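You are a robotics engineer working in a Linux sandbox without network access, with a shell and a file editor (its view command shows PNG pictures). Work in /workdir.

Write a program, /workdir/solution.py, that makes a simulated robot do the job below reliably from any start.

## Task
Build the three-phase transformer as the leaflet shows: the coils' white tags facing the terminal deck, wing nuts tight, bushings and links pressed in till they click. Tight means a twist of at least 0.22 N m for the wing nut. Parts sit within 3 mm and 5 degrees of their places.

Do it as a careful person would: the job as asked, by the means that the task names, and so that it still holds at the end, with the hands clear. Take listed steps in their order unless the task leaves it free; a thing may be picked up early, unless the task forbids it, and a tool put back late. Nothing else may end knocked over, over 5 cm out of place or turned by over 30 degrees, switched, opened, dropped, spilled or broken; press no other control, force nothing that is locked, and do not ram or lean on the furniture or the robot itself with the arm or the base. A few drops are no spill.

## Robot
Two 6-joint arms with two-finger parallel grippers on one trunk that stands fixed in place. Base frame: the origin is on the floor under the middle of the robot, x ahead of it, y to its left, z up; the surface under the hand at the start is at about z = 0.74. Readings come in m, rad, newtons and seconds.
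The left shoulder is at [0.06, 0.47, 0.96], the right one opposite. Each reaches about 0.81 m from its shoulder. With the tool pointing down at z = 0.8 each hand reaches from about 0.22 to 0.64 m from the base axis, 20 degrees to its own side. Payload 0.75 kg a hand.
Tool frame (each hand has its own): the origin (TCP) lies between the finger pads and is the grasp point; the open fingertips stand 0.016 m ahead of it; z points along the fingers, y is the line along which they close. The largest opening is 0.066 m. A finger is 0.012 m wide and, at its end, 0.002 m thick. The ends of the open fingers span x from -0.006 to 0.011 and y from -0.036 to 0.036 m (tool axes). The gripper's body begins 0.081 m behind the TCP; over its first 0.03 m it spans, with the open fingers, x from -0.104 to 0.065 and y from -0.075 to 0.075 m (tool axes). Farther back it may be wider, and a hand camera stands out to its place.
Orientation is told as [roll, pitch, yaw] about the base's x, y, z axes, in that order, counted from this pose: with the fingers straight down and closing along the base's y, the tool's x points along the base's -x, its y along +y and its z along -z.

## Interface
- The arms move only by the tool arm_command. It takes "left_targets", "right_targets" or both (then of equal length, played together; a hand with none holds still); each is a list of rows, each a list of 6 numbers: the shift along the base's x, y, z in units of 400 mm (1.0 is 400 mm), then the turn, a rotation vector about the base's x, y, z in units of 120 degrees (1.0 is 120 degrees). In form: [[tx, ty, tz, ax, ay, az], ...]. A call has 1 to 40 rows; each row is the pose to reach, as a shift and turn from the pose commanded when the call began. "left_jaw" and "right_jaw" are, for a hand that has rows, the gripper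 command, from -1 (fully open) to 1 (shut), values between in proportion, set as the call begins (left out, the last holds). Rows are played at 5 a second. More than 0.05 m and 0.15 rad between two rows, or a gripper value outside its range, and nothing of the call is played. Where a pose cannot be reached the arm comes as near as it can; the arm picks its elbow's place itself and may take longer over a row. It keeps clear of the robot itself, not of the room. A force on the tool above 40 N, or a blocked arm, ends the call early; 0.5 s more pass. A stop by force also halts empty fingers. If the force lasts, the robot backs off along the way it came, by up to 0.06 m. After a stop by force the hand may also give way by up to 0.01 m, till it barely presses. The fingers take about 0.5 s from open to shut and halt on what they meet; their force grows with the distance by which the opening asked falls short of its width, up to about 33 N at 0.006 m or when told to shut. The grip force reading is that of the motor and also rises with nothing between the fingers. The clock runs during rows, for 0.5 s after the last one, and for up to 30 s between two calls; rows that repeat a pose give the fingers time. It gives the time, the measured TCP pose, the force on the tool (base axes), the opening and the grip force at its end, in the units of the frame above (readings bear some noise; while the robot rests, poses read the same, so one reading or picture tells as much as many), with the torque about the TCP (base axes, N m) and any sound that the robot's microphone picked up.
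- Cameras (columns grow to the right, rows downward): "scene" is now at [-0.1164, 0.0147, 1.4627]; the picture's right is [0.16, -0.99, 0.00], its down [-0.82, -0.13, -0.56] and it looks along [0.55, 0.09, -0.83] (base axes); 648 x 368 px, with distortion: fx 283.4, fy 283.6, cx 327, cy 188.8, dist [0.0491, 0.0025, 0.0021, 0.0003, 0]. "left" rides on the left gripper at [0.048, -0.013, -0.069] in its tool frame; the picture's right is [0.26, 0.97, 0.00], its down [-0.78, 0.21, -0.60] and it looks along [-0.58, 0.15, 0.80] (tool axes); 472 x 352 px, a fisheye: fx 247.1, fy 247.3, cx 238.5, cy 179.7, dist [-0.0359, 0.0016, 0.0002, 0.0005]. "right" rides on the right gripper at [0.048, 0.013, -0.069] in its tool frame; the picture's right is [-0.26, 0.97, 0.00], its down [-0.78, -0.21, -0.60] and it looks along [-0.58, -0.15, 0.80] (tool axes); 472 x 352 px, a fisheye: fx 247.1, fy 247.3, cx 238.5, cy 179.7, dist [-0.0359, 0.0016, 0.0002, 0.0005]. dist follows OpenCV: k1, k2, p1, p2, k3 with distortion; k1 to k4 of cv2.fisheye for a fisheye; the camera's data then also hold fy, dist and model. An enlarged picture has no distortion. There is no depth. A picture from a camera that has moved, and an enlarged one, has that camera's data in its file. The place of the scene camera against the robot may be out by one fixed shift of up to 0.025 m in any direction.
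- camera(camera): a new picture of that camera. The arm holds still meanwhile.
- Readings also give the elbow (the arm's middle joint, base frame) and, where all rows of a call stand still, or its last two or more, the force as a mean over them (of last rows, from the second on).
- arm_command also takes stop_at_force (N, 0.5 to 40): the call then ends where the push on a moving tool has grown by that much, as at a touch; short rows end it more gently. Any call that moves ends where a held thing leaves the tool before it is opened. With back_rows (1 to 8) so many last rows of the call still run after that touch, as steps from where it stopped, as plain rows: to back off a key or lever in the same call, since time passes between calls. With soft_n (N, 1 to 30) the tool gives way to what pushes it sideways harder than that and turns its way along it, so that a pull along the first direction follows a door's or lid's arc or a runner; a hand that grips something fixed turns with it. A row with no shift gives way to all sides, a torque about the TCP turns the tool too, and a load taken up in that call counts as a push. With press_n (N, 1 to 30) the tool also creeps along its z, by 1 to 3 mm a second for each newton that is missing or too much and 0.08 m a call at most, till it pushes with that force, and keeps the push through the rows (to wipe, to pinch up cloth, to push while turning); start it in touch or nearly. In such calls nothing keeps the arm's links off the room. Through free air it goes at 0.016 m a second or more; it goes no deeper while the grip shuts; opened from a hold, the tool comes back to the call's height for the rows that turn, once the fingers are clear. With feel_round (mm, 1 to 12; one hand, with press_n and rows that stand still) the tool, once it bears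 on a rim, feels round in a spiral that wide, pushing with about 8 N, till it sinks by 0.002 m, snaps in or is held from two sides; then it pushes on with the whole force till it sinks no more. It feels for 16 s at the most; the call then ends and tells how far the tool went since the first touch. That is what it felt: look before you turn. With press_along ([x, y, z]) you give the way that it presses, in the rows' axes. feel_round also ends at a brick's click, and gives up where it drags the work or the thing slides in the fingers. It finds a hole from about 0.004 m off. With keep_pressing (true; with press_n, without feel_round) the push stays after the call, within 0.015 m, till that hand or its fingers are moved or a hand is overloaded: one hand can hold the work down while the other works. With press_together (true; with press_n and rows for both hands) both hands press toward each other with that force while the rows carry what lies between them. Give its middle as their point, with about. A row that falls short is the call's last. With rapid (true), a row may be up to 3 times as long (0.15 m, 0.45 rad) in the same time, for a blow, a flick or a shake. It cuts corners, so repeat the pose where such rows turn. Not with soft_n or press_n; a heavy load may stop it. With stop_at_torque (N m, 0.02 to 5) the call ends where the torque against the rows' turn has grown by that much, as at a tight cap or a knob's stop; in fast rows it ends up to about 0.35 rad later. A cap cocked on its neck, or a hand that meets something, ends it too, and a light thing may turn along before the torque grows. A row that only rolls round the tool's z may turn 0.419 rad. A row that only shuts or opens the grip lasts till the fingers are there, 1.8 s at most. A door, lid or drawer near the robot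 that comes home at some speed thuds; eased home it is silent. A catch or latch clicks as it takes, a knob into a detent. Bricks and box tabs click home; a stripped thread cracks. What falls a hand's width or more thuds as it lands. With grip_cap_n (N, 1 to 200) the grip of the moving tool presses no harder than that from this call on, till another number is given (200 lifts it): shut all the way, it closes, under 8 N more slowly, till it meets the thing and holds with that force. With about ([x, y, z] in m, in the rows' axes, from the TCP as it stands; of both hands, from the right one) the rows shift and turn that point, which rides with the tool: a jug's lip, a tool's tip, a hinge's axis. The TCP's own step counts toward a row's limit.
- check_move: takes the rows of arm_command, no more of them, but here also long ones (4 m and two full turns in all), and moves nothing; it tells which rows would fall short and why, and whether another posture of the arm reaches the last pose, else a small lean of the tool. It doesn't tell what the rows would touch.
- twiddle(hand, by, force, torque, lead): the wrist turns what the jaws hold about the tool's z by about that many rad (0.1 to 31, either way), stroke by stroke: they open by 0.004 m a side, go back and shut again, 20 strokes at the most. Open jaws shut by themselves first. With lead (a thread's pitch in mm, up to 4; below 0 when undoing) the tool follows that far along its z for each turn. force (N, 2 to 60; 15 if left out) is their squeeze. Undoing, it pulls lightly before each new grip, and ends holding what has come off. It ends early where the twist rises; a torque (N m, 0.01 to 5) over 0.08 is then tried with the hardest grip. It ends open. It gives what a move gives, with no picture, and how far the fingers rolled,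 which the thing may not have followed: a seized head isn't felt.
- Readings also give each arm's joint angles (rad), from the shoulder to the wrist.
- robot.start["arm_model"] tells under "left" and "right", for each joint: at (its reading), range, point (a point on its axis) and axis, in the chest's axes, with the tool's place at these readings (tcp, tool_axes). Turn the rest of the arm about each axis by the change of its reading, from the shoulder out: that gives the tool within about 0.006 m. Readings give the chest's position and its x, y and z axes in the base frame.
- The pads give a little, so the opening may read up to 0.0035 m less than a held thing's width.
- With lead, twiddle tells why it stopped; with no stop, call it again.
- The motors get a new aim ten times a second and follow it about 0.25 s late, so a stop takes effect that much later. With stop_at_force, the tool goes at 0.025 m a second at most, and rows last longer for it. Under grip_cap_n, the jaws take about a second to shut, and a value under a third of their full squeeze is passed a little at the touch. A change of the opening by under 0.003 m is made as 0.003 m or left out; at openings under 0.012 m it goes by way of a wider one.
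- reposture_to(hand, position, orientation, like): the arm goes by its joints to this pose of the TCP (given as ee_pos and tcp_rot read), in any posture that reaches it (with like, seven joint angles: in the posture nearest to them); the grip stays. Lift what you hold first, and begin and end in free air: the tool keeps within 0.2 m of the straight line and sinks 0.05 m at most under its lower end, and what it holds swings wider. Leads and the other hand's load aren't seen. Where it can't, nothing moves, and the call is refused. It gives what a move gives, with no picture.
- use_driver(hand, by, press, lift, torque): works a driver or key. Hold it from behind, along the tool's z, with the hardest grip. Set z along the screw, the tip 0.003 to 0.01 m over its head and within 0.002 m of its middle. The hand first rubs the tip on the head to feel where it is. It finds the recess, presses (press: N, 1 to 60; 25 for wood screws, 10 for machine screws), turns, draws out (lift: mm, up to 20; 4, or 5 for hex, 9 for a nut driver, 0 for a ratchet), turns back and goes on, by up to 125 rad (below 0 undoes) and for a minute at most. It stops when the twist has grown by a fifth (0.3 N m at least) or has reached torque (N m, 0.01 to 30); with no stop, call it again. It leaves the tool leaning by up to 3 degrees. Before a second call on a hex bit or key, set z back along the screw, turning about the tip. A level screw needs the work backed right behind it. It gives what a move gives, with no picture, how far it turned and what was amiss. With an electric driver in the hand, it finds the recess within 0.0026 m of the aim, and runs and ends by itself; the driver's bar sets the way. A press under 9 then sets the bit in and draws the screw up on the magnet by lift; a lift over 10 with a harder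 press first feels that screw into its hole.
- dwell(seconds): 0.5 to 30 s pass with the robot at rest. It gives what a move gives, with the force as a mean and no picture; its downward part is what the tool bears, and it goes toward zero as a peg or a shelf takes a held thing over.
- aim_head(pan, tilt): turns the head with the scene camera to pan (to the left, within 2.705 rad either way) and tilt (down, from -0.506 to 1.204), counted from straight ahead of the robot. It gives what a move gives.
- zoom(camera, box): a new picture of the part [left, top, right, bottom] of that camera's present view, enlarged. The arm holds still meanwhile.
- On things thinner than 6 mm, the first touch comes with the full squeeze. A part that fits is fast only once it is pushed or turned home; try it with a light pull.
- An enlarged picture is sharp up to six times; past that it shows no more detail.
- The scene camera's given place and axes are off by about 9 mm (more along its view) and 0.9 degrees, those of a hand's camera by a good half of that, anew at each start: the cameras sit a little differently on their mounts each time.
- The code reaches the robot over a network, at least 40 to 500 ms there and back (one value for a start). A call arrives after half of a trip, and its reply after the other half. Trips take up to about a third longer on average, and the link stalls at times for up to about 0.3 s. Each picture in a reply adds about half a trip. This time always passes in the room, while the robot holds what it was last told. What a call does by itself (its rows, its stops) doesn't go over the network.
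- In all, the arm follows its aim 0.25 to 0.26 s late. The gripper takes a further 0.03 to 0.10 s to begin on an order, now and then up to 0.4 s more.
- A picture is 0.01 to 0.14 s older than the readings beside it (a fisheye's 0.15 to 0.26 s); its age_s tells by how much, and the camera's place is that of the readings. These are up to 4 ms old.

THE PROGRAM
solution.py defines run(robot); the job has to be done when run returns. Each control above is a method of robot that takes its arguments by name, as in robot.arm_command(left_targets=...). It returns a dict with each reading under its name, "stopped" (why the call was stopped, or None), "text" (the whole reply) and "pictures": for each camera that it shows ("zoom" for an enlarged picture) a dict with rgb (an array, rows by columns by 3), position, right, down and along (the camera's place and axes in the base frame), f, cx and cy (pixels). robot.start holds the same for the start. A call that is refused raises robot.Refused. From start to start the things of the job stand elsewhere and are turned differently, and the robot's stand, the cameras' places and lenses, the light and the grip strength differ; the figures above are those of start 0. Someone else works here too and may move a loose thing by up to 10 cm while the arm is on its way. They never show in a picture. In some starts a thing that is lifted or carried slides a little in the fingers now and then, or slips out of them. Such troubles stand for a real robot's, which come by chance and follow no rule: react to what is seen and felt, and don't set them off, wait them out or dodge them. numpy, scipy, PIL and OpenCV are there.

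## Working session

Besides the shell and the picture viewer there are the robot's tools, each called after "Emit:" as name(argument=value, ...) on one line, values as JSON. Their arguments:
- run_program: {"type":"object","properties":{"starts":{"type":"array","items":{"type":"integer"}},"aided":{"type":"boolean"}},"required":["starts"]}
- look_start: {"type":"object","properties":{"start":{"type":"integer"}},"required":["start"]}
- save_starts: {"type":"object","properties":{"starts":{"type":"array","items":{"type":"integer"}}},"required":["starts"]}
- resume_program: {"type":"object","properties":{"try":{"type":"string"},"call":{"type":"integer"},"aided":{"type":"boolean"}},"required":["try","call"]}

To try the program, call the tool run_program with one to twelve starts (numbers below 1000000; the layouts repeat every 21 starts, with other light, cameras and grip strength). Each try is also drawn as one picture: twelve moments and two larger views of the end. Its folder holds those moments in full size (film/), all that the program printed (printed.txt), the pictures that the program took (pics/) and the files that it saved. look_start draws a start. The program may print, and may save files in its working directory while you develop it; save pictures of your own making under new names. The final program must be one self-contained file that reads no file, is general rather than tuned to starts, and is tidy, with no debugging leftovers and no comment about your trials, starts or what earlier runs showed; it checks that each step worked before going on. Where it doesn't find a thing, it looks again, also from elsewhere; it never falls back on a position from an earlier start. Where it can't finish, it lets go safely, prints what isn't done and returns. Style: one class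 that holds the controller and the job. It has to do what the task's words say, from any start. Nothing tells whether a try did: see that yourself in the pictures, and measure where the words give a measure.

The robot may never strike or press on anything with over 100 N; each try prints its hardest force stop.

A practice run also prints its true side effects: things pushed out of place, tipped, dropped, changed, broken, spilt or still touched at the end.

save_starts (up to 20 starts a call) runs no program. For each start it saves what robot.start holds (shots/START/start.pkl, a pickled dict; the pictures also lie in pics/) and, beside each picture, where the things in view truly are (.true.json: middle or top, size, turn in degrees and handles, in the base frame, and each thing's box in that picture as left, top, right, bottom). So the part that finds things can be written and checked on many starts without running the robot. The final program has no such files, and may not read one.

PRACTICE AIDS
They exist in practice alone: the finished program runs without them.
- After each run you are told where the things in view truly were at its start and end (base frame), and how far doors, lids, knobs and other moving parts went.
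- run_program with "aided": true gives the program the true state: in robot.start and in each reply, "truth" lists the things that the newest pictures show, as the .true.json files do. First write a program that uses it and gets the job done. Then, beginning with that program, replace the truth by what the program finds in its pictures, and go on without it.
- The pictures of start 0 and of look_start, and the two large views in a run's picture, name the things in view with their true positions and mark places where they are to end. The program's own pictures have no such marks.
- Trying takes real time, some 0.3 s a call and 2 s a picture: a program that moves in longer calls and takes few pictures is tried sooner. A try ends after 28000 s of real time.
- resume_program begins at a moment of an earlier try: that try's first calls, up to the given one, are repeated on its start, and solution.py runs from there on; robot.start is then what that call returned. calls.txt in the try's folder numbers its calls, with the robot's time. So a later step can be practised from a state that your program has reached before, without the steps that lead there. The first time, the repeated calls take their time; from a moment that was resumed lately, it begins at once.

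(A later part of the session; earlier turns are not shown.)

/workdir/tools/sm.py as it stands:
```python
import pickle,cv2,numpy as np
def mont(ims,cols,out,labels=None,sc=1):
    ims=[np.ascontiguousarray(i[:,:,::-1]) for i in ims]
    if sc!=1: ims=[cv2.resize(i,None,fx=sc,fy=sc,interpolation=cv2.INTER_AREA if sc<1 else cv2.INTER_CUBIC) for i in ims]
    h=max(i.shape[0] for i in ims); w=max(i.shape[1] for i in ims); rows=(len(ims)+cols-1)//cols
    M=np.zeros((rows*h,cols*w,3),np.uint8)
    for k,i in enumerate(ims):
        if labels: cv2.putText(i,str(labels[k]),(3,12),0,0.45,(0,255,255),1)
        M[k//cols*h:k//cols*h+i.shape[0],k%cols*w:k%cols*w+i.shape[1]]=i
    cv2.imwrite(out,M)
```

```bash
cd /workdir; ls runs/049_start185 runs/049_start184; cat runs/049_start185/printed.txt; cat runs/049_start184/printed.txt; wc -l runs/049_start18[45]/calls.txt; cat src/consts.py
```

```text
runs/049_start184:
calls.txt
film
film.png
pics
printed.txt
solution.py

runs/049_start185:
calls.txt
film
film.png
pics
printed.txt
solution.py
red: the part slipped out of the fingers
The transformer is built.
link: the seat is out of reach
link: no part is within reach
link: no part is within reach
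link: no part is within reach
link: no part is within reach
link: no part is within reach
link: no part is within reach
link: no part is within reach
link: no part is within reach
link: no part is within reach
link: no part is within reach
Stopped: a link could not be fitted
Not done: link
 2109 runs/049_start184/calls.txt
 1079 runs/049_start185/calls.txt
 3188 total

ROW_UNITS = np.array([0.4] * 3 + [np.radians(120)] * 3)
WEIGHTS = {"yoke": 6.3, "inner": 2.0, "green": 2.7, "yellow": 2.7, "red": 2.7}
SHOULDER_STRENGTH, LIFTABLE = 12.2, 0.75
TIGHT, TIGHT_ENOUGH = 0.45, 0.38  # As read; the joints' friction accounts for about 0.1 N m of it.
STAND_OFF, LIFT, HOVER = 0.045, 0.035, 0.012
PARKED = {hand: solve_arm(hand, pose((0.22, -side * 0.55, 1.12), DOWN)) for hand, side in SIDE.items()}
RELAY_COST = 2.5
SNUG, HOOK = -0.0035, 0.005
ASIDES = (0.0, 0.012, -0.012, 0.024, -0.024)
SLIDE_GRID = np.arange(-32, 33) * 0.01
CUBE = np.array(list(product((-1, 1), repeat=3)))
COILS = ("green", "yellow", "red")
WALLS = {"ring": 0.0208, "inner": 0.0165, **dict.fromkeys(COILS, 0.0248)}
TURNED = COILS + ("ring", "inner", "bushing")
HALF_TURN = [pose(), pose(rotation=spin(2, np.pi))]
ON_RIM = spin(0, -0.85) @ Z
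UPENDED = pose(0.056 * Z, spin(0, np.pi))
ROUND = [pose(rotation=spin(2, angle)) for angle in np.arange(24) * np.pi / 12]


def kind_of(count, paint, ups, copies):
    """How many the kit holds, the paint to seek, the ways it can lie (its own direction that is up), its symmetry."""
    return SimpleNamespace(count=count, paint=PAINTS.index(paint), ups=ups, copies=np.array(copies))


KIT = {**{paint: kind_of(1, paint, [Z, Y, -Z], [pose()]) for paint in COILS},
       "inner": kind_of(3, "copper", [Z, Y], ROUND), "ring": kind_of(3, "tan", [Z], ROUND),
       "rest": kind_of(1, "tan", [Z], HALF_TURN), "link": kind_of(2, "blue", [Y, X, -Z], HALF_TURN),
       "bushing": kind_of(3, "white", [Y, Z], ROUND), "nut": kind_of(2, "brass", [Y, Z], HALF_TURN),
       "yoke": kind_of(1, "grey", [Z, Y], HALF_TURN)}
LOOSE_KINDS = [kind for kind in KIT if kind != "rest"]


def burden(arm, kind, tools):
    """What it costs to lift this kind of part with the tool at these poses; from 1 on the shoulder may be too weak."""
    moments = strain(solve_arm(arm.hand, tools), WEIGHTS.get(kind, 0.0))
    return np.maximum(moments - arm.strength + 1.2, 0) * (kind in WEIGHTS)


def require(condition, trouble):
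    if not condition:
        raise RuntimeError(trouble)
```

```bash
cd /workdir; cat src/control.py
```

```text
class TransformerBuilder:
    """Drives the two arms and builds the transformer."""

    def __init__(self, robot):
        self.robot = robot
        self.troubles = (RuntimeError, robot.Refused)
        self.lenses = robot.start["pictures"]
        self.gains = {}
        self.scene_fix = pose()
        self.base = None
        self.fixtures = [PLATFORM]
        self.parts = []
        self.seats = seats_in_order()
        self.top = None
        self.sightings = []
        self.sounds = []
        self.phantoms = []
        self.reserved = []
        self.shunned = []
        self.doubts = {kind: np.zeros(len(grips_of(kind).costs)) for kind in LOOSE_KINDS}
        self.random = np.random.default_rng(0)
        self.arms = [SimpleNamespace(hand=hand, offsets=np.zeros(6), strength=SHOULDER_STRENGTH, held=None, grip=None,
                                     hold=0.0, mount=None, lens=None) for hand in SIDE]
        self.take_readings(robot.start)
        for arm in self.arms:
            arm.command = arm.motors - droop(arm.hand, arm.motors)[0]
            arm.lean = np.zeros(6)

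    # ------------------------------------------------------------ readings

    def call(self, name, **arguments):
        reply = getattr(self.robot, name)(**arguments)
        if "left_ee_pos" in reply:
            self.take_readings(reply)
        if reply.get("heard"):
            self.sounds.append(reply["heard"])
        return reply

    def take_readings(self, reply):
        for arm in self.arms:
            hand = arm.hand
            arm.motors = np.delete(reply[hand + "_joint angles"], 2)
            rotation = Rotation.from_euler("xyz", reply[hand + "_tcp_rot"]).as_matrix() @ DOWN
            self.fit_motors(arm, pose(reply[hand + "_ee_pos"], rotation), 0.0006)
            arm.opening = reply[hand + "_width"]
            arm.force, arm.torque = np.array(reply[hand + "_ft_force"]), np.array(reply[hand + "_torque"])

    @staticmethod
    def fit_motors(arm, reported, spread):
        """Refine the joint angles, known to within spread, by a reported tool pose."""
        now, rates = chain(arm.hand, arm.motors)[0], jacobian(arm.hand, arm.motors)
        weighted = rates.T @ belief(0.12, 0.03)
        arm.motors = arm.motors + np.linalg.solve(weighted @ rates + np.eye(6) / spread ** 2,
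                                                  weighted @ offset(reported, now, now[:3, 3]))

    @staticmethod
    def joints(arm):
        return arm.motors + arm.offsets

    def tool(self, arm):
        return chain(arm.hand, self.joints(arm))[0]

    @staticmethod
    def load(arm):
        return WEIGHTS.get(arm.held.kind, 0.0) if arm.held else 0.0

    def overtaxed(self, arm, q, spare=0.0):
        """Whether in this posture the shoulder can hold and lower the load, but not raise it."""
        return self.load(arm) > 0 and strain(q, self.load(arm)) > arm.strength - spare

    # ------------------------------------------------------------ moving

    def follow(self, arm, path, press=0.0, touching=False, rest=1, **options):
        """Drive the joints through these angles, allowing for droop and friction and bearing down with press newtons.

        Returns the reason for an early stop, or None.
        """
        hand, load, commands, stopped = arm.hand, self.load(arm), [], None
        first = before = self.joints(arm)
        for q in path:
            bent, play = droop(hand, q, load - press)
            if not press:
                arm.lean = np.where(np.abs(q - before) > 3e-4, np.sign(q - before), arm.lean)
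            last = commands[-1] if commands else arm.command
            commands += joint_steps(hand, last, q - arm.offsets - bent + arm.lean * play, 0.048, 0.14)
            before = q
        commands += commands[-1:] * rest
        while commands and not stopped:
            origin, batch, commands = chain(hand, arm.command)[0], commands[:40], commands[40:]
            rows = [offset(chain(hand, c)[0], origin, origin[:3, 3]) / ROW_UNITS for c in batch]
            stopped = self.call("arm_command", **{hand + "_targets": np.array(rows).tolist()}, **options)["stopped"]
            arm.command = batch[-1]
        now = self.joints(arm)
        bent, play = droop(hand, now, load)
        if stopped:
            arm.command, arm.lean = arm.motors - bent, np.zeros(6)
        elif not touching:
            driven = (np.abs(now - first) > 0.003) & (arm.lean != 0)
            arm.command = np.where(driven, arm.motors - bent + arm.lean * play, arm.command)
        if load and ("blocked" in stopped if stopped else now[1] - path[-1][1] > 0.03):
            arm.strength = np.clip(strain(now, load) - 0.3, SHOULDER_STRENGTH - 1.2, arm.strength)
        if arm.held and (arm.opening < 0.5 * arm.hold or "left the tool" in (stopped or "")):
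            self.forget(arm.held)
            arm.held = None
            raise RuntimeError("the part slipped out of the fingers")
        return stopped

    def line(self, arm, goal, stride=0.012):
        """Joint angles along the straight way to a pose; None where it leaves the arm's reach.

        Where the shoulder is too weak to rise, the elbow keeps the height and the tool strays outward.
        """
        hand, start, path = arm.hand, self.tool(arm), [self.joints(arm)]
        span = offset(goal, start, start[:3, 3])
        count = int(max(np.linalg.norm(span[:3]) / stride, np.linalg.norm(span[3:]) / 0.1)) + 1
        for i in range(count):
            tool = between(start, goal, (i + 1) / count)
            q = solve_arm(hand, tool)
            held = shoulder_held(hand, q, path[-1][1])
            path.append(held if q[1] < path[-1][1] and self.overtaxed(arm, held) else q)
            if np.isinf(awkwardness(hand, np.array([tool, chain(hand, path[-1])[0]]), 0.12)).any():
                return None
        return path[1:]

    def glide(self, arm, goal, stride=0.012, **options):
        """Move straight to a pose; True if nothing stopped the arm."""
        path = self.line(arm, goal, stride)
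        return path is not None and not self.follow(arm, path, **options)

    def settle(self, arm, goal, tolerance):
        """Move to a pose and correct what is left, a few times at most; True if it ends within twice the tolerance."""
        for _ in range(3):
            self.glide(arm, goal, 0.005)
            miss = np.linalg.norm((goal - self.tool(arm))[:3, 3])
            if miss < tolerance:
                break
        return miss < 2 * tolerance

    def set_jaws(self, arm, opening):
        jaw = float(np.clip(1 - opening / 0.033, -1, 1))
        self.call("arm_command", **{arm.hand + "_targets": [[0.0] * 6] * 2, arm.hand + "_jaw": jaw})

    # ------------------------------------------------------------ finding a way

    def things(self, without=None):
        """Every shape that stands in the room, with its pose."""
        held = [arm.held for arm in self.arms]
        parts = [p for p in self.parts if p is not without and not any(p is h for h in held)]
        return self.fixtures + [(BASE, self.base)] + [(SHAPES[p.kind], p.where) for p in parts]

    @staticmethod
    def room(arm, q, opening, things, limit, load=None):
        """How clear the gripper, the forearm and a load's points stay of these things, and of the table."""
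        points, margins = gripper_skin(arm.hand, int(np.ceil(opening / MM / 2)) * 2)
        if load is not None:
            points, margins = np.vstack([points, load]), np.r_[margins, np.full(len(load), 0.002)]
        tool, joints, _ = chain(arm.hand, q)
        points = apply(tool, points)
        above = (points[:, 2] - TABLE - margins).min()
        if above < -0.01:
            return above, above
        forearm = clearance(np.linspace(joints[2], joints[3], 12), np.full(12, 0.035), things, limit)
        return clearance(points, margins, things, forearm), above

    def way_test(self, arm, ends, room):
        """A test of whether the way between two postures keeps that room from things, or less of it near the ends."""
        hand, things = arm.hand, self.things()
        load = apply(arm.grip, skin_of(arm.held.kind)) if arm.held else None

        def room_at(q):
            return min(self.room(arm, q, arm.opening, things, room, load))

        gaps = [(chain(hand, q)[0][:3, 3], room_at(q)) for q in ends]

        def free(first, last):
            steps = joint_steps(hand, first, last, 0.014, 0.08)
            if last[1] < first[1] - 0.003 and any(self.overtaxed(arm, q) for q in [first] + steps):
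                return False
            for q in steps:
                place = chain(hand, q)[0][:3, 3]
                wanted = min(gap - 0.001 + 0.1 * np.linalg.norm(place - end) for end, gap in gaps)
                if room_at(q) < min(wanted, 0.9 * room):
                    return False
            return True

        return free

    def route(self, arm, goal, room):
        """Joint angles along a free way to a posture; None if none is found."""
        start = self.joints(arm)
        free = self.way_test(arm, (start, goal), room)

        def raised(q, lift, fold, jitter=0.0):
            step = [0, -lift - 0.5 * fold, fold, 0, 0, 0] + jitter * self.random.normal(size=6)
            if self.overtaxed(arm, start):
                step[1:3] = 0, -lift
            return permitted(q + step)

        ways = [(0, 0, 0), (0.1, 0, 0), (0.2, 0, 0), (0.33, 0, 0), (0.15, 0.3, 0), (0.3, 0.3, 0), (0.45, 0.1, 0),
                (0.3, 0.6, 0)]
        ways += [(self.random.uniform(0.05, 0.6), self.random.uniform(-0.2, 0.7), 0.08) for _ in range(35)]
        exits, entries = [], []
        for way in ways:
            out, into = (raised(q, *way) if way[0] else q for q in (start, goal))
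            new_exits = [out] if free(start, out) else []
            new_entries = [into] if free(into, goal) else []
            pairs = list(product(new_exits, entries)) + list(product(exits + new_exits, new_entries))
            exits, entries = exits + new_exits, entries + new_entries
            for out, into in pairs[-6:]:
                if free(out, into):
                    legs = [(start, out), (out, into), (into, goal)]
                    return [q for a, b in legs if a is not b for q in joint_steps(arm.hand, a, b) + [b]]
        return None

    def travel(self, arm, goal, room=0.012):
        """Go to a posture through free air, if need be with less room to spare; True on arrival."""
        if goal[2] < ELBOW_SET + 0.13:
            return False
        path = self.route(arm, goal, room) or self.route(arm, goal, room / 3)
        return path is not None and not self.follow(arm, path, rest=0)

    def parked(self, arm):
        return np.abs(PARKED[arm.hand] - self.joints(arm)).max() < 0.15

    def park(self, arm):
        goal = PARKED[arm.hand]
        if self.parked(arm):
            return True
        if self.base is None:
            return not self.follow(arm, joint_steps(arm.hand, self.joints(arm), goal))
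        return self.travel(arm, goal)

    def make_room(self, arm):
        require(all(other is arm or self.park(other) for other in self.arms), "the other arm is in the way")

    # ------------------------------------------------------------ looking

    def scene_view(self, points):
        """An enlarged picture of these points from the head."""
        lens = self.lenses["scene"]
        box = frame_box(lens, self.scene_fix @ camera_pose(lens), points)
        picture = self.call("zoom", camera="scene", box=box.tolist())["pictures"]["zoom"]
        if "scene" not in self.gains:
            self.gains["scene"] = table_gains(picture["rgb"])
        return make_view(picture, self.scene_fix @ camera_pose(picture), self.gains["scene"])

    def hand_view(self, arm, points):
        """An enlarged picture of these points from the hand."""
        box = frame_box(self.lenses[arm.hand], self.tool(arm) @ arm.lens, points)
        picture = self.call("zoom", camera=arm.hand, box=box.tolist())["pictures"]["zoom"]
        self.fit_motors(arm, camera_pose(picture) @ inverse(arm.mount), 0.02)
        return make_view(picture, self.tool(arm) @ arm.lens, self.gains[arm.hand])

    def blockers(self, without=None):
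        """What may hide an outline: the parts, the fingers and what they hold."""
        found = [(body, where, 0.001) for body, where in self.things(without)[len(self.fixtures):]]
        for arm in self.arms:
            found.append((fingers_shape(round(arm.opening / MM)), self.tool(arm), 0.001))
            if arm.held and arm.held is not without:
                found.append((SHAPES[arm.held.kind], self.tool(arm) @ arm.grip, 0.002))
        return [entry for entry in found if entry[0] is not without]

    # ------------------------------------------------------------ calibration

    def calibrate_lens(self, arm, opening):
        """Find where the hand's camera truly sits, by the fingers in its picture."""
        self.follow(arm, [self.joints(arm)], rest=0)
        self.set_jaws(arm, opening)
        picture = self.call("zoom", camera=arm.hand, box=[118, 70, 358, 290])["pictures"]["zoom"]
        before = chain(arm.hand, arm.motors)[0]
        self.call("dwell", seconds=0.5)
        arm.mount = inverse(between(before, chain(arm.hand, arm.motors)[0], 0.5)) @ camera_pose(picture)
        self.gains[arm.hand] = table_gains(self.lenses[arm.hand]["rgb"])
        view, fingers = make_view(picture, arm.mount, finger_gains(picture["rgb"])), shape(*finger_pieces(arm.opening))
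        starts = [slide(view, fingers, pose(depth * arm.mount[:3, 2]), 0.014)[0] for depth in np.arange(-4, 5) * 0.004]
        found = max((refine([view], fingers, start, pose(), belief(5, 0.5), (), (14, 10, 6, 4, 3, 3))
                     for start in starts),
                    key=lambda fit: fit.score)
        arm.lens = inverse(found.where) @ arm.mount
        return found.score

    def sight_base(self, arm, radius):
        """Look at the base from the hand and keep the sighting for the calibration."""
        view = self.hand_view(arm, apply(self.base, BASE.corners * 1.15))
        others, where = self.blockers(BASE), self.base
        for reach in (radius, radius / 4):
            where = slide(view, BASE, where, reach, others)[0]
        found = refine([view], BASE, where, where, belief(20, 4), others, (12, 10, 8, 6, 4, 3, 3))
        if found.score > 0.55 and found.support > 120:
            self.sightings.append((arm, arm.motors, inverse(found.where) @ self.tool(arm)))
            self.fit_offsets()
        return found

    def fit_offsets(self):
        """Fit the joints' zero errors and the base's place to all sightings."""
        guess = self.base

        def placed(x):
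            return pose((*(guess[:2, 3] + x[:2]), TABLE), spin(2, x[2] + turn_of(guess)[2]))

        def misses(x):
            offsets, rows = dict(zip(SIDE, x[3:].reshape(2, 6))), []
            for arm, motors, tool_in_base in self.sightings:
                tool = chain(arm.hand, motors + offsets[arm.hand])[0]
                rows.append(offset(placed(x) @ tool_in_base, tool, tool[:3, 3]) / ([0.0006] * 3 + [0.003] * 3))
            return np.r_[np.ravel(rows), x / np.r_[0.03, 0.03, 0.1, np.tile([0.01, 0.02, 0.02, 0.06, 0.06, 0.1], 2)]]

        start = np.r_[np.zeros(3), self.arms[0].offsets, self.arms[1].offsets]
        best = least_squares(misses, start, loss="soft_l1", f_scale=2.0, x_scale=0.01).x
        self.base = placed(best)
        for arm, offsets in zip(self.arms, best[3:].reshape(2, 6)):
            arm.offsets = offsets

    def outlooks(self, arm, point, tilts, field=0.35):
        """Postures, with the tool's tilt in this range, from which the hand's camera looks at the point."""
        side, things, found = SIDE[arm.hand], self.things(), []
        for _ in range(1500):
            heading, tilt, roll, distance = self.random.uniform((-0.5, tilts[0], -0.5, 0.18), (1.7, tilts[1], 0.5, 0.3))
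            rotation = spin(2, side * heading) @ spin(1, -tilt) @ spin(0, roll) @ DOWN
            sight = rotation @ arm.lens[:3, :3] @ unit(np.r_[self.random.uniform((-field, -0.4), (field, 0.0)), 1])
            tool = pose(point - distance * sight - rotation @ arm.lens[:3, 3], rotation)
            q = solve_arm(arm.hand, tool)
            if awkwardness(arm.hand, tool) < 1.0 and min(self.room(arm, q, WIDEST, things, 0.04)) > 0.035:
                found.append(q)
        return np.array(found)

    def calibrate_arm(self, arm):
        """Look at the base with the wrist in postures as unlike as may be."""
        self.set_jaws(arm, WIDEST)
        found = self.outlooks(arm, apply(self.base, (-0.04, 0, 0.05)), (-0.1, 1.1))
        chosen = [found[np.argmin(np.linalg.norm(found - found.mean(0), axis=1))]]
        while len(chosen) < 8:
            chosen.append(found[np.argmax(np.linalg.norm(found[:, None] - np.array(chosen), axis=2).min(1))])
        for q in chosen[:1] + sorted(chosen[1:], key=lambda q: q[3]):
            if self.travel(arm, q, 0.035):
                self.sight_base(arm, 0.012 if self.sighted(arm) > 1 else 0.035)
        return self.sighted(arm) >= 4

    def sighted(self, arm):
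        return sum(entry[0] is arm for entry in self.sightings)
```

```bash
cd /workdir; cat src/job.py src/handling.py
```

```text
    # ------------------------------------------------------------ the job

    def inspect(self, place, part=None):
        """Look at a seat from the head and note the part that is on it; True if that part is well in its place."""
        kind, body, home = place.kind, SHAPES[place.kind], self.base @ place.where
        for arm in self.arms:
            self.park(arm)
        view = self.scene_view(apply(home, body.middle) + (body.reach + 0.02) * CUBE + place.rise / 2 * Z)
        others, prior = self.blockers(part), belief((0.8, 0.8, 4), (3, 3, 15))
        starts = [pose(height * Z, spin(2, yaw)) for height in np.arange(0, place.rise + 0.003, 0.005)
                  for yaw in (np.arange(6) * np.pi / 6 if kind == "nut" else [0])]
        starts += [nudged(pose(0.015 * Z), np.r_[0, 0, 0, 0, 0.115 * end, yaw], end * PITCH * MM * X)
                   for end, yaw in product((-1, 1), np.linspace(-0.08, 0.08, 5)) if kind == "yoke"]
        fits = [fit_part([view], kind, home @ start, home @ start, prior, others, (8, 6, 4, 3, 3)) for start in starts]
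        found = max(fits, key=lambda fit: fit.score - 0.05 * (abs((fit.where - home)[2, 3]) > 0.003))
        self.forget(part)
        if found.score < 0.45:
            return False
        error = offset(found.where, home, apply(home, body.middle))
        well = (np.linalg.norm(error[:3] * [1, 1, 0.6]) < 0.0025 and (kind == "nut" or found.where[2, 2] > np.cos(0.07))
                and (len(place.copies) > 2 or abs(error[5]) < np.radians(3.8))
                and (kind not in COILS or found.tag > 0.3))
        self.parts.append(SimpleNamespace(kind=kind, where=found.where, perch=place,
                                          seat=place if well and place.fast else None))
        return well and place.fast

    def carry_out(self, move, place=None):
        """Make a planned move, with the other arm out of the way; True if it ends on the seat."""
        arm, part = move.arm, move.part
        self.make_room(arm)
        if move.stroke is not None:
            (self.rake_out if move.way == "rake" else self.slide_along)(move)
            return False
        if not self.pick(move):
            return False
        if move.release is None:
            self.set_down(move)
            return False
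        mount = {"nut": self.start_nut, "bushing": self.press_in, "link": self.press_in}.get(place.kind, self.slip_on)
        try:
            mount(move, place)
        finally:
            error = self.tool(arm) @ arm.grip - self.base @ place.where
            if arm.held and np.linalg.norm(error[:2, 3]) < 0.02 and error[2, 3] < place.rise + 0.003:
                part.where, part.perch = self.tool(arm) @ arm.grip, place
                self.hoist(arm, self.lift_for(part))
                part.perch = None
        part.perch = place
        if place.kind == "nut":
            self.run_down(part, place)
        return True

    def free_hands(self):
        """Put down what the hands hold, or leave it on the seat where it sticks, and draw them back."""
        for arm in self.arms:
            if arm.held:
                arm.held.where = self.tool(arm) @ arm.grip
            if arm.held and self.threaded(arm.held):
                self.follow(arm, [self.joints(arm)], touching=True)
                self.let_go(arm)
            for attempt in (self.put_away, self.put_away, self.lower):
                with suppress(*self.troubles):
                    if arm.held:
                        attempt(arm)
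            if not self.parked(arm) and self.base is not None:
                self.open_from(arm, self.tool(arm), arm.opening, None)
                self.back_off(arm)

    def recover(self, place):
        """After a step has failed: empty the hands, and look again where everything is."""
        self.free_hands()
        if place and (self.perched(place) or self.missing(place.kind)):
            self.inspect(place, *self.perched(place))
        self.survey()
        self.search(LOOSE_KINDS)

    def fill(self, place):
        """Bring a part to this seat and make it fast there, trying again in other ways if need be."""
        failures = 0
        for _ in range(30):
            if failures == 10 or any(part.seat is place for part in self.parts):
                break
            move = None
            try:
                if not self.loose(place.kind):
                    self.survey()
                    self.search([place.kind])
                if place.kind == "nut" and any(map(self.threaded, self.perched(place))):
                    self.run_down(*self.perched(place), place)
                else:
                    move = self.next_move(place)
                    for part in () if move else self.loose(place.kind):
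                        self.forget(part)
                    require(move, "no part is within reach")
                    if not self.carry_out(move, place):
                        continue
                require(self.inspect(place, *self.perched(place)), "the part does not sit right")
            except self.troubles as trouble:
                print(f"{place.kind}: {trouble}")
                if move and move.grip is not None:
                    self.doubts[move.part.kind][move.grip] += 1.0
                failures += 1
                self.recover(place)
        require(any(part.seat is place for part in self.parts), f"a {place.kind} could not be fitted")

    def review(self, kinds):
        """Look again at the fitted parts of these kinds, and put right any that was disturbed."""
        for part in [part for part in self.parts if part.seat and part.kind in kinds]:
            if not self.inspect(part.seat, part):
                self.fill(part.seat)

    def clear_base(self):
        """Move the parts to roomier places that would be hard to take once the build has grown."""
        for _ in range(25):
            self.level_parts()
            hemmed = [part for part in self.loose() if part.kind != "rest" and self.hemmed_in(part)]
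            hemmed += 3 * [part for part in hemmed if self.behind_base(part)]
            move = next(filter(None, map(self.plan_shift, hemmed)), None)
            if move is None:
                return
            try:
                self.carry_out(move)
            except self.troubles as trouble:
                print(f"{move.part.kind}: {trouble}")
                self.recover(None)

    def build(self):
        try:
            require(self.calibrate(), "the base was not found")
            self.survey()
            self.search(LOOSE_KINDS)
            self.clear_base()
            for place in self.seats:
                if place.kind == "yoke":
                    self.review(COILS)
                self.fill(place)
            self.review(COILS + ("bushing", "link"))
        except self.troubles as trouble:
            print(f"Stopped: {trouble}")
            self.free_hands()
        for arm in self.arms:
            self.park(arm)
        left = [place.kind for place in self.open_seats()]
        print(f"Not done: {', '.join(left)}" if left else "The transformer is built.")
    # ------------------------------------------------------------ picking up

    def sight_part(self, arm, part, radius):
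        """Fit a loose part to a picture from the hand."""
        frame = apply(part.where, SHAPES[part.kind].corners)[:, None] + (radius + 0.004) * CUBE
        return refit(self.hand_view(arm, frame.reshape(-1, 3)), part, radius, self.blockers(part))

    def sight_load(self, arm):
        """Find how the held part sits in the fingers; False if the pictures don't show it there."""
        kind, body = arm.held.kind, SHAPES[arm.held.kind]
        frame = apply(self.tool(arm) @ arm.grip, body.middle + (body.corners - body.middle) * 1.3)
        views = [self.hand_view(arm, frame)] + ([self.scene_view(frame)] if kind == "yoke" else [])
        tool, others = self.tool(arm), self.blockers(arm.held)
        expected, reaches = tool @ arm.grip, (20, 14, 10, 7, 5, 4, 3)

        def fits_from(starts, pitch):
            prior = belief((4, min(pitch, 1) if kind == "yoke" else 1, 4), (2, pitch, 2), tool[:3, :3])
            return [fit_part(views, kind, start, expected, prior, others, reaches) for start in starts]

        def merit(fit):
            pitch = abs(turn_of(inverse(expected) @ fit.where) @ arm.grip[1, :3])
            off_centre = abs(apply(inverse(tool) @ fit.where, body.middle)[1]) * (kind == "yoke")
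            return fit.score - 0.6 * min(pitch, 0.17) * (fit.score < 0.8) - 100 * max(off_centre - 0.002, 0)

        starts = [expected] + [slide(view, body, expected, 0.008, others)[0] for view in views]
        fits = fits_from(starts, 10) + fits_from(starts, 0.1)
        if max(map(merit, fits)) < 0.55:
            swung = [nudged(expected, np.r_[0, 0, 0, angle * tool[:3, 1]], apply(tool, 0.008 * Z))
                     for angle in (-0.5, -0.25, 0.25, 0.5)]
            fits += fits_from([slide(views[0], body, where, 0.008, others)[0] for where in swung], 10)
        best = max(fits, key=lambda fit: fit.score)
        found = best if best.where[:3, 2] @ expected[:3, 2] < 0 else max(fits, key=merit)
        unmoved = np.abs(apply(found.where - expected, body.corners)).max() < 0.005
        if found.where[:3, 2] @ expected[:3, 2] < 0 or found.score < (0.3 if unmoved else 0.4):
            return False
        arm.grip = inverse(tool) @ found.where
        return True

    def open_from(self, arm, tool, width, part):
        """Open the fingers wider than the width, by as much as the things round this tool pose leave room for."""
        spare = self.room(arm, solve_arm(arm.hand, tool), min(width + 0.008, WIDEST), self.things(part), 0.008)[0]
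        self.set_jaws(arm, min(width + 0.008 + max(spare, 0), WIDEST))

    def hoist(self, arm, height):
        """Raise the tool by that much."""
        top = self.tool(arm)[2, 3] + height
        for _ in range(3):
            if self.tool(arm)[2, 3] < top - 0.006:
                self.glide(arm, pose((top - self.tool(arm)[2, 3]) * Z) @ self.tool(arm), 0.008)
        require(self.tool(arm)[2, 3] > top - 0.012, "the hand did not rise")

    def approach(self, move):
        """Bring the fingers to the part by sight; returns the tool's goal, or None if it does not lie as planned."""
        arm, part, planned = move.arm, move.part, move.part.where
        middle = middle_of(part)
        require(self.travel(arm, solve_arm(arm.hand, move.take @ pose(-STAND_OFF * Z))), "no way to the part")
        for radius, back in ((0.015, 0.02), (0.004, 0.0)):
            found = self.sight_part(arm, part, radius)
            if found.score < (0.4 if back else 0.15):
                self.phantoms.append(part)
                self.look_round(arm, part)
                return None
            part.where = found.where if found.score > 0.4 else part.where
            change = offset(part.where, planned, middle)
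            if move.grip is None and part.kind in TURNED and abs(planned[2, 2]) > 0.9:
                change[5] = 0.0
            if (np.abs(change) > (0.007, 0.007, 0.007, 0.3, 0.3, 0.15)).any():
                return None
            goal = nudged(move.take, change * [1, 1, 1, 0, 0, 1], middle)
            require(self.glide(arm, goal @ pose(-back * Z), 0.008), "the hand was stopped on its way in")
        return goal

    def look_round(self, arm, part):
        """Seek a part that does not lie as was thought in a wider picture from the hand."""
        self.forget(part)
        self.gather([self.hand_view(arm, middle_of(part) + CUBE * (0.09, 0.09, 0.03))])
        require(not self.missing(part.kind), "the part is not where it was thought to be")

    def find_again(self, arm, part, expected, radius):
        """Note where a part lies that the hand has just left."""
        part.where = expected
        found = self.sight_part(arm, part, radius)
        part.where = found.where
        if found.score < 0.4:
            self.look_round(arm, part)

    def slide_along(self, move):
        """Slide a part over the table, leading by as much as the soft arm lags."""
        arm, part, weight = move.arm, move.part, WEIGHTS.get(move.part.kind, 0.0)
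        force = (10 + 0.8 * weight) * (move.way == "press")
        if move.way == "tow":
            self.open_from(arm, move.take, move.width, part)
        else:
            self.set_jaws(arm, move.width)
        goal = self.approach(move)
        if goal is None:
            return
        if move.way != "tow":
            goal = pose(-0.002 * Z) @ goal
        self.glide(arm, goal, touching=True)
        if move.way == "tow":
            self.set_jaws(arm, 0.0)
        aim, lead, drag = np.zeros(3), np.zeros(3), 0.2 * (force + weight) * unit(move.stroke)
        for step in [*np.linspace(0, move.stroke, int(np.linalg.norm(move.stroke) / 0.009) + 2), move.stroke]:
            path, aim = solve_arm(arm.hand, pose(np.linspace(aim, step + lead, 4)[1:]) @ goal), step + lead
            pull = drag @ jacobian(arm.hand, path[0])[:3] / STIFFNESS * step.any()
            stopped = self.follow(arm, list(path + pull), press=force, touching=True, rest=0)
            lag = step + (goal - self.tool(arm))[:3, 3]
            lead += 0.7 * lag * [1, 1, 0]
            if stopped or not -0.011 < lag[2] < 0.007 or np.linalg.norm(lead) > 0.06:
                break
        for share in (1.0, 0.0):
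            self.follow(arm, [self.joints(arm)], press=share * force + 0.01, touching=True)
        moved = pose((self.tool(arm) - goal)[:3, 3] * [1, 1, 0])
        if move.way == "tow":
            self.set_jaws(arm, move.width + 0.01)
        self.hoist(arm, 0.025 + max(-self.height(arm, goal), 0))
        self.back_off(arm)
        self.find_again(arm, part, moved @ part.where, 0.025)

    def pick(self, move):
        """Take and lift a part as planned; False if it lies otherwise than the plan thought."""
        arm, part, planned = move.arm, move.part, move.part.where
        middle = SHAPES[part.kind].middle
        self.open_from(arm, move.take, move.width + 2 * abs(move.aside), part)
        goal = self.approach(move)
        if goal is None:
            return False
        if np.linalg.norm((goal - self.tool(arm))[:3, 3]) > 0.003:
            self.glide(arm, goal, touching=True)
        grip, wanted = inverse(self.tool(arm)) @ part.where, inverse(move.take @ pose(-move.aside * Y)) @ planned
        grip[1, 3] += (apply(wanted, middle) - apply(grip, middle))[1]
        self.set_jaws(arm, 0.0)
        slack = 0.005 if move.grip is None else 0.0
        require(max(move.width - 0.0045 - slack, 0.002) < arm.opening < move.width + 0.003 + slack,
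                "the grip is not sound")
        if part.kind == "yoke" and (arm.opening < 0.022) == (abs(part.where[2, 2]) > 0.7):
            part.where = resting("yoke", Y if arm.opening < 0.022 else Z, middle_of(part), heading_of(part.where))
            raise RuntimeError("by its width it lies on another face than was thought")
        arm.held, arm.grip, arm.hold = part, grip, arm.opening
        if not self.threaded(part):
            self.hoist(arm, self.lift_for(part))
        part.perch = None
        require(self.sight_load(arm) or move.release is None, "the part does not sit right in the fingers")
        return True

    # ------------------------------------------------------------ setting down

    @staticmethod
    def tool_for(arm, where, tool, copies):
        """The tool pose near the given one that brings the held part to this pose, or to one that looks the same."""
        twist = (inverse(where) @ tool @ arm.grip)[:2, :2]
        yaw, step = np.arctan2(twist[1, 0] - twist[0, 1], np.trace(twist)), 2 * np.pi / len(copies)
        yaw = yaw if len(copies) > 2 else np.round(yaw / step) * step
        return where @ pose(rotation=spin(2, yaw)) @ inverse(arm.grip)

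    def let_go(self, arm):
        """Open the fingers and draw back along them."""
        part, tool = arm.held, self.tool(arm)
        part.where, arm.held = tool @ arm.grip, None
        self.open_from(arm, tool, arm.opening + 0.002, part)
        self.back_off(arm)

    def back_off(self, arm):
        return any(self.glide(arm, self.tool(arm) @ pose(-share * STAND_OFF * Z), 0.008) for share in (1, 0.6))

    def set_down(self, move):
        """Put the held part on the table where the plan wants it."""
        arm, part = move.arm, move.part
        goal = self.tool_for(arm, move.end, move.put, KIT[part.kind].copies)
        if np.isinf(self.crowding(arm, self.things(part), pose(0.003 * Z) @ goal, move.width)):
            goal = move.put
        hover, now = solve_arm(arm.hand, pose(LIFT * Z) @ goal), self.joints(arm)
        if hover[1] < now[1] and self.overtaxed(arm, now, 0.3):
            hover = shoulder_held(arm.hand, hover, now[1])
        require(self.travel(arm, hover), "no way to the free place")
        self.sight_load(arm)
        lowest = apply(goal @ arm.grip, SHAPES[part.kind].corners)[:, 2].min() - TABLE
        above = self.room(arm, solve_arm(arm.hand, goal), arm.opening, [], 0.001)[1]
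        goal = pose(-min(lowest, above + 0.001) * Z) @ goal
        self.glide(arm, pose(0.006 * Z) @ goal)
        self.glide(arm, pose(-0.001 * Z) @ goal, 0.003, touching=True)
        if self.height(arm, goal) > 0.009:
            self.shunned.append((SHAPES[part.kind], move.end))
            self.hoist(arm, LIFT)
            raise RuntimeError("something lies where the part was to be put down")
        strayed = (self.tool(arm) - goal)[:3, 3] * [1, 1, 0]
        self.let_go(arm)
        end = move.end
        if part.kind == "yoke" and 0.4 < abs(end[2, 2]) < 0.9:
            end = resting("yoke", Z, apply(end, SHAPES["yoke"].middle), heading_of(end))
        self.find_again(arm, part, pose(strayed) @ end, 0.015)

    def put_away(self, arm):
        """Get rid of what the hand holds by putting it on a free place, upright or the way it hangs."""
        part = arm.held
        part.where = self.tool(arm) @ arm.grip
        move = SimpleNamespace(part=part, arm=arm, take=self.tool(arm), width=arm.opening, aside=0.0)
        turns = np.array(ROUND if part.kind in TURNED else HALF_TURN)[:, :3, :3]
        ups = [min(turns @ up, key=lambda way: way @ arm.grip[2, :3]) for up in KIT[part.kind].ups]
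        lies = [resting(part.kind, up, Z, 0.0) for up in sorted(ups, key=lambda up: -up @ part.where[2, :3])]
        require(any(self.choose_spot(move, lie) for lie in lies + [part.where]), "no room to put the part down")
        self.set_down(move)

    def lower(self, arm):
        """Bring what the hand holds straight down on whatever lies under it, and let it go there."""
        tool, things, load = self.tool(arm), self.things(), apply(arm.grip, skin_of(arm.held.kind))
        path = []
        for depth in np.arange(0, 0.4, 0.004):
            path.append(solve_arm(arm.hand, pose(-depth * Z) @ tool))
            if min(self.room(arm, path[-1], arm.opening, things, 0.001, load)) < -0.002:
                break
        self.follow(arm, path, touching=True)
        self.let_go(arm)
```

```bash
cd /workdir; head -5 runs/049_start185/calls.txt | cut -c1-400; ls runs/049_start185/pics | wc -l; ls runs/049_start185/pics | tail -5; ls runs/049_start185/film; grep -n -i "stop" runs/049_start185/calls.txt | cut -c1-300 | head; grep -n -i "stop" runs/049_start184/calls.txt | cut -c1-300 | head
```

```text
1 8.9 s arm_command
2 12.5 s arm_command
3 13.9 s aim_head
4 14.2 s camera
5 14.5 s zoom
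504
991_zoom.png
993_zoom.json
993_zoom.png
997_zoom.json
997_zoom.png
00_0s.png
01_54s.png
02_108s.png
03_219s.png
04_314s.png
05_499s.png
06_687s.png
07_991s.png
08_1162s.png
09_1429s.png
10_1681s.png
11_2009s.png
```

View /workdir/runs/049_start185/film.png

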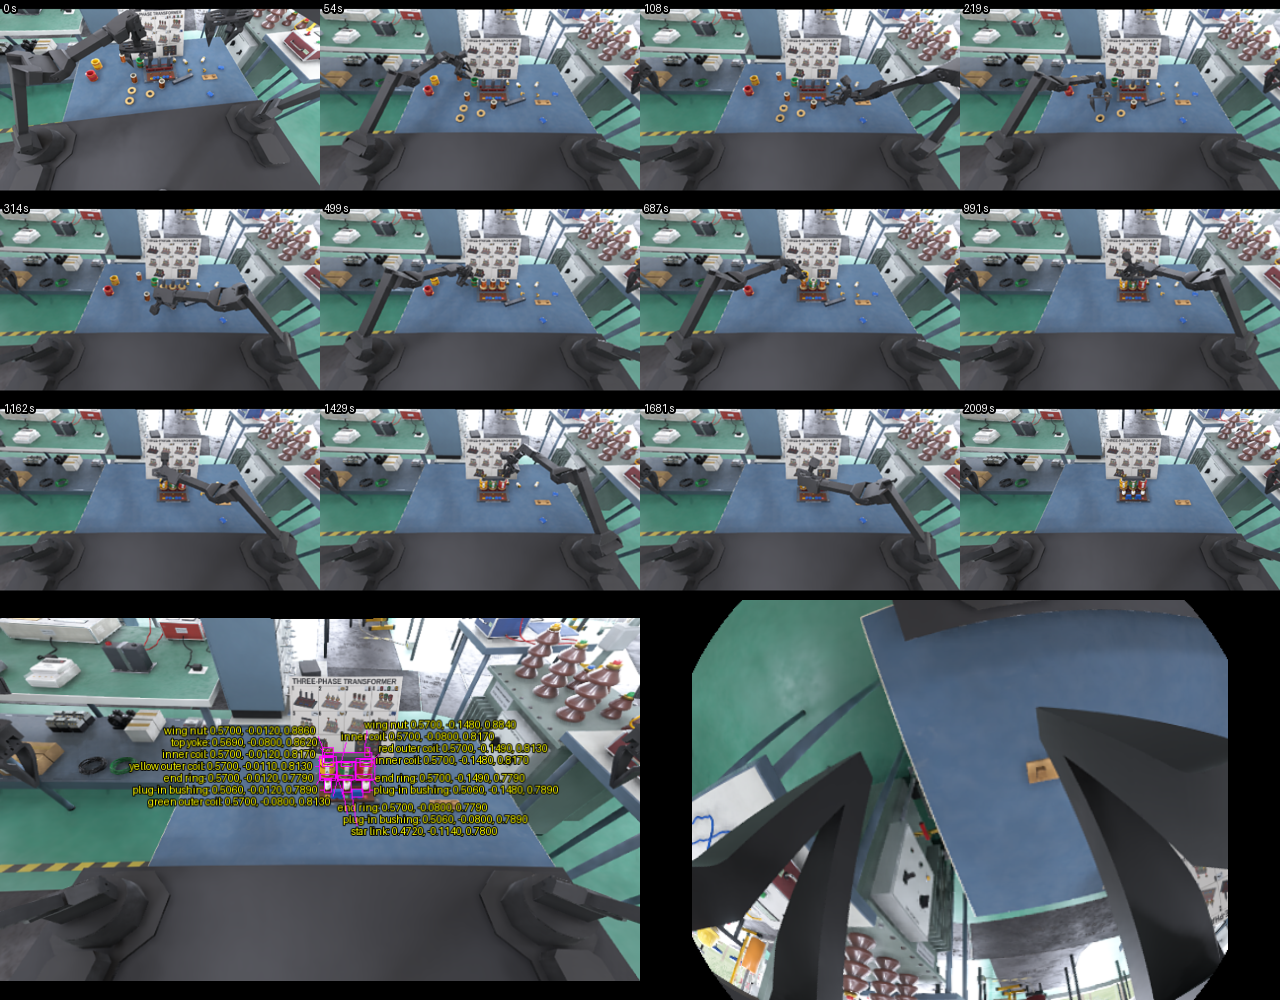

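```bash
cd /workdir; awk '$2>880 && $2<1400' runs/049_start185/calls.txt | awk '{printf "%s:%s:%s ", $1,$2,substr($4,1,3)} END{print ""}' | fold -w 220; cat tools/off.py | head -60; ls tools
```

```text
435:880.1:arm 436:880.3:zoo 437:880.6:zoo 438:881.4:zoo 439:883.0:arm 440:884.5:arm 441:886.1:arm 442:887.9:arm 443:889.2:arm 444:890.7:arm 445:891.6:arm 446:892.6:arm 447:893.9:arm 448:894.2:zoo 449:894.6:zoo 450:895.4:
zoo 451:896.7:arm 452:898.1:arm 453:899.3:arm 454:900.6:arm 455:902.6:arm 456:903.9:arm 457:906.1:arm 458:912.3:arm 459:912.6:zoo 460:914.5:arm 461:920.2:arm 462:920.4:zoo 463:922.9:arm 464:923.2:zoo 465:925.4:arm 466:92
6.8:arm 467:928.8:arm 468:929.0:zoo 469:935.9:arm 470:937.0:arm 471:937.3:zoo 472:937.8:zoo 473:939.3:arm 474:940.7:arm 475:943.9:arm 476:945.6:arm 477:946.9:arm 478:949.1:arm 479:951.5:arm 480:955.8:arm 481:957.4:arm 48
2:957.7:zoo 483:960.6:arm 484:961.8:arm 485:963.1:arm 486:965.5:arm 487:967.9:arm 488:969.2:arm 489:969.5:zoo 490:973.8:arm 491:975.2:arm 492:976.4:arm 493:977.7:arm 494:978.0:zoo 495:979.5:arm 496:980.9:arm 497:982.5:ar
m 498:983.8:arm 499:984.1:zoo 500:985.5:arm 501:986.9:arm 502:988.3:arm 503:990.7:arm 504:993.0:arm 505:994.4:arm 506:994.6:zoo 507:998.9:arm 508:1000.4:arm 509:1002.5:arm 510:1004.8:arm 511:1007.2:arm 512:1008.6:arm 513
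:1008.8:zoo 514:1013.0:arm 515:1014.4:arm 516:1015.6:arm 517:1016.9:arm 518:1019.3:arm 519:1021.6:arm 520:1023.0:arm 521:1023.3:zoo 522:1027.7:arm 523:1029.0:arm 524:1030.4:arm 525:1032.7:arm 526:1035.1:arm 527:1036.5:ar
m 528:1036.8:zoo 529:1039.6:arm 530:1041.0:arm 531:1042.3:arm 532:1044.7:arm 533:1046.1:arm 534:1046.3:zoo 535:1050.7:arm 536:1051.9:arm 537:1053.3:arm 538:1055.6:arm 539:1058.0:arm 540:1059.3:arm 541:1059.5:zoo 542:1063
.8:arm 543:1065.1:arm 544:1066.3:arm 545:1067.4:arm 546:1068.8:arm 547:1071.3:arm 548:1073.7:arm 549:1075.0:arm 550:1075.3:zoo 551:1079.8:arm 552:1081.2:arm 553:1082.4:arm 554:1083.6:arm 555:1084.9:arm 556:1087.3:arm 557
:1089.6:arm 558:1091.0:arm 559:1091.2:zoo 560:1095.5:arm 561:1096.8:arm 562:1098.0:arm 563:1099.3:arm 564:1101.8:arm 565:1104.2:arm 566:1105.5:arm 567:1105.8:zoo 568:1110.1:arm 569:1111.4:arm 570:1112.6:arm 571:1113.8:ar
m 572:1115.2:arm 573:1117.5:arm 574:1119.9:arm 575:1121.4:arm 576:1121.8:zoo 577:1126.0:arm 578:1127.4:arm 579:1128.8:arm 580:1131.2:arm 581:1133.5:arm 582:1134.9:arm 583:1135.1:zoo 584:1138.0:arm 585:1139.4:arm 586:1140
.5:arm 587:1141.7:arm 588:1141.9:zoo 589:1143.6:arm 590:1144.9:arm 591:1146.2:arm 592:1148.4:arm 593:1149.7:arm 594:1150.0:zoo 595:1154.3:arm 596:1155.7:arm 597:1157.0:arm 598:1159.4:arm 599:1161.8:arm 600:1163.2:arm 601
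:1163.4:zoo 602:1167.7:arm 603:1169.0:arm 604:1170.2:arm 605:1171.3:arm 606:1173.2:arm 607:1175.5:arm 608:1177.9:arm 609:1179.4:arm 610:1179.6:zoo 611:1184.0:arm 612:1185.1:arm 613:1186.4:arm 614:1188.8:arm 615:1191.1:ar
m 616:1192.5:arm 617:1192.8:zoo 618:1196.9:arm 619:1198.3:arm 620:1199.7:arm 621:1202.0:arm 622:1204.4:arm 623:1205.8:arm 624:1206.0:zoo 625:1210.3:arm 626:1211.7:arm 627:1212.8:arm 628:1214.2:arm 629:1215.5:arm 630:1216
.9:arm 631:1218.3:arm 632:1220.0:arm 633:1221.4:arm 634:1221.6:zoo 635:1223.1:arm 636:1224.3:arm 637:1225.7:arm 638:1227.0:arm 639:1228.3:arm 640:1229.5:arm 641:1230.8:arm 642:1231.0:zoo 643:1235.3:arm 644:1236.7:arm 645
:1237.8:arm 646:1239.0:arm 647:1240.4:arm 648:1241.7:arm 649:1243.2:arm 650:1244.5:arm 651:1245.9:arm 652:1247.3:arm 653:1248.5:arm 654:1249.9:arm 655:1250.1:zoo 656:1252.3:arm 657:1261.2:arm 658:1262.5:arm 659:1262.8:zo
o 660:1264.5:arm 661:1269.7:arm 662:1269.9:zoo 663:1272.2:arm 664:1272.5:zoo 665:1274.6:arm 666:1276.1:arm 667:1278.1:arm 668:1278.4:zoo 669:1287.0:arm 670:1288.3:arm 671:1288.6:zoo 672:1289.0:zoo 673:1290.4:arm 674:1291
.6:arm 675:1292.9:arm 676:1294.3:arm 677:1295.7:arm 678:1296.7:arm 679:1297.6:arm 680:1302.0:arm 681:1303.8:arm 682:1305.1:arm 683:1307.3:arm 684:1309.6:arm 685:1317.4:arm 686:1318.9:arm 687:1319.1:zoo 688:1322.9:arm 689
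:1324.2:arm 690:1326.1:arm 691:1328.4:arm 692:1330.8:arm 693:1333.1:arm 694:1334.7:arm 695:1336.5:arm 696:1336.8:zoo 697:1343.0:arm 698:1344.5:arm 699:1346.2:arm 700:1348.5:arm 701:1350.9:arm 702:1353.2:arm 703:1354.8:ar
m 704:1356.1:arm 705:1356.3:zoo 706:1362.7:arm 707:1364.0:arm 708:1365.1:arm 709:1366.3:arm 710:1367.6:arm 711:1370.0:arm 712:1372.3:arm 713:1374.6:arm 714:1376.3:arm 715:1377.6:arm 716:1377.9:zoo 717:1384.1:arm 718:1385
.5:arm 719:1387.3:arm 720:1389.7:arm 721:1392.1:arm 722:1394.5:arm 723:1396.1:arm 724:1397.4:arm 725:1397.7:zoo 
"""offline planner harness: s=offline(k) gives a builder with the surveyed layout k"""
import os,sys,subprocess,pickle,time
src=''
for f in 'head kin shapes vision models consts grips finding control survey planning handling raking mounting job'.split():
    if os.path.exists(f'/workdir/src/{f}.py'): src+=open(f'/workdir/src/{f}.py').read()+'\n\n'
open('/tmp/offsrc.py','w').write(src); exec(compile(src,'/tmp/offsrc.py','exec'))
from sm import mont
np.set_printoptions(suppress=True,linewidth=170,precision=3)
def offline(k):
    st=pickle.load(open(f'/workdir/shots/{k}/start.pkl','rb')); s=TransformerBuilder(SimpleNamespace(start=st,Refused=KeyError))
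    s.base,P,s.top=pickle.load(open(f'/workdir/v/lay{k}.pkl','rb')); s.fixtures=[PLATFORM,(LEAFLET,s.base)]
    s.parts=[SimpleNamespace(kind=p.kind,where=resting(p.kind,KIT[p.kind].ups[0],middle_of(p),np.arctan2(p.where[1,0],p.where[0,0])),seat=None,perch=None) for p in P]
    return s
def desc(T): return f'h{np.degrees(np.arctan2(T[1,2],T[0,2])):.0f}t{np.degrees(np.arccos(-T[2,2])):.0f}'+('F' if T[2,0]>0 else '')
def at(run,call):
    """state of a run at a call (from the last checkpoint, log and views)"""
    import glob; d=f'/workdir/runs/{run}/'; n=max(k for k in (int(f.split('_')[-1][:-4]) for f in glob.glob(d+'ckpt_*')) if k<=call)
    s=TransformerBuilder.__new__(TransformerBuilder); vars(s).update(pickle.load(open(d+f'ckpt_{n}.pkl','rb'))); s.reserved=[]; s.shunned=[]
    if n<call:
        L=pickle.load(open(d+'log.pkl','rb')); V=[v for v in pickle.load(open(d+'views.pkl','rb')) if v['n']<=call][-1]
        s.take_readings([e['reply'] for e in L[:call] if 'left_ee_pos' in e['reply']][-1])
        for a,h in zip(s.arms,V['held']):
            if h: a.held=min(s.loose(h[0]),key=lambda p:np.linalg.norm(p.where[:3,3]-s.tool(a)[:3,3])); a.grip=h[1]
    return s
_a.py
ba0.py
base.pkl
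cap.py
chan.py
cm.py
dev.py
dims.pkl
e1.py
e2.py
e3.py
e_.py
ed.py
err1.py
err2.py
err3.py
err3b.py
err4.py
f.sh
fc.py
fd1.py
fd2.py
fd3.py
fd4.py
fd5.py
fit1.py
fit2.py
fit3.py
fit4.py
fit5.py
fr1.py
fr2.py
fr3.py
fr4.py
fr5.py
fr6.py
fr7.py
hk.py
ins.py
lg.py
lg2.py
lib.py
lv.py
mini.py
mont.py
mp.py
mp2.py
nl.py
nuts.py
off.py
ov.py
pl1.py
pl2.py
pm.py
rep.py
s1.py
s10.py
s11.py
s12.py
s13.py
s14.py
s15.py
s16.py
s17.py
s18.py
s19.py
s2.py
s20.py
s21.py
s22.py
s23.py
s24.py
s25.py
s26.py
s27.py
s28.py
s29.py
s3.py
s30.py
s31.py
s4.py
s40.py
s41.py
s42.py
s43.py
s44.py
s45.py
s46.py
s5.py
s6.py
s7.py
s8.py
s9.py
sm.py
sq.sh
sv.py
sw1.py
sw2.py
sy.sh
t1.py
t2.py
t2_.py
t_.py
t_f.py
t_y.py
tg1.py
tr.sh
tt.py
vw.py
wrap.py
wt.py
zm.py
```

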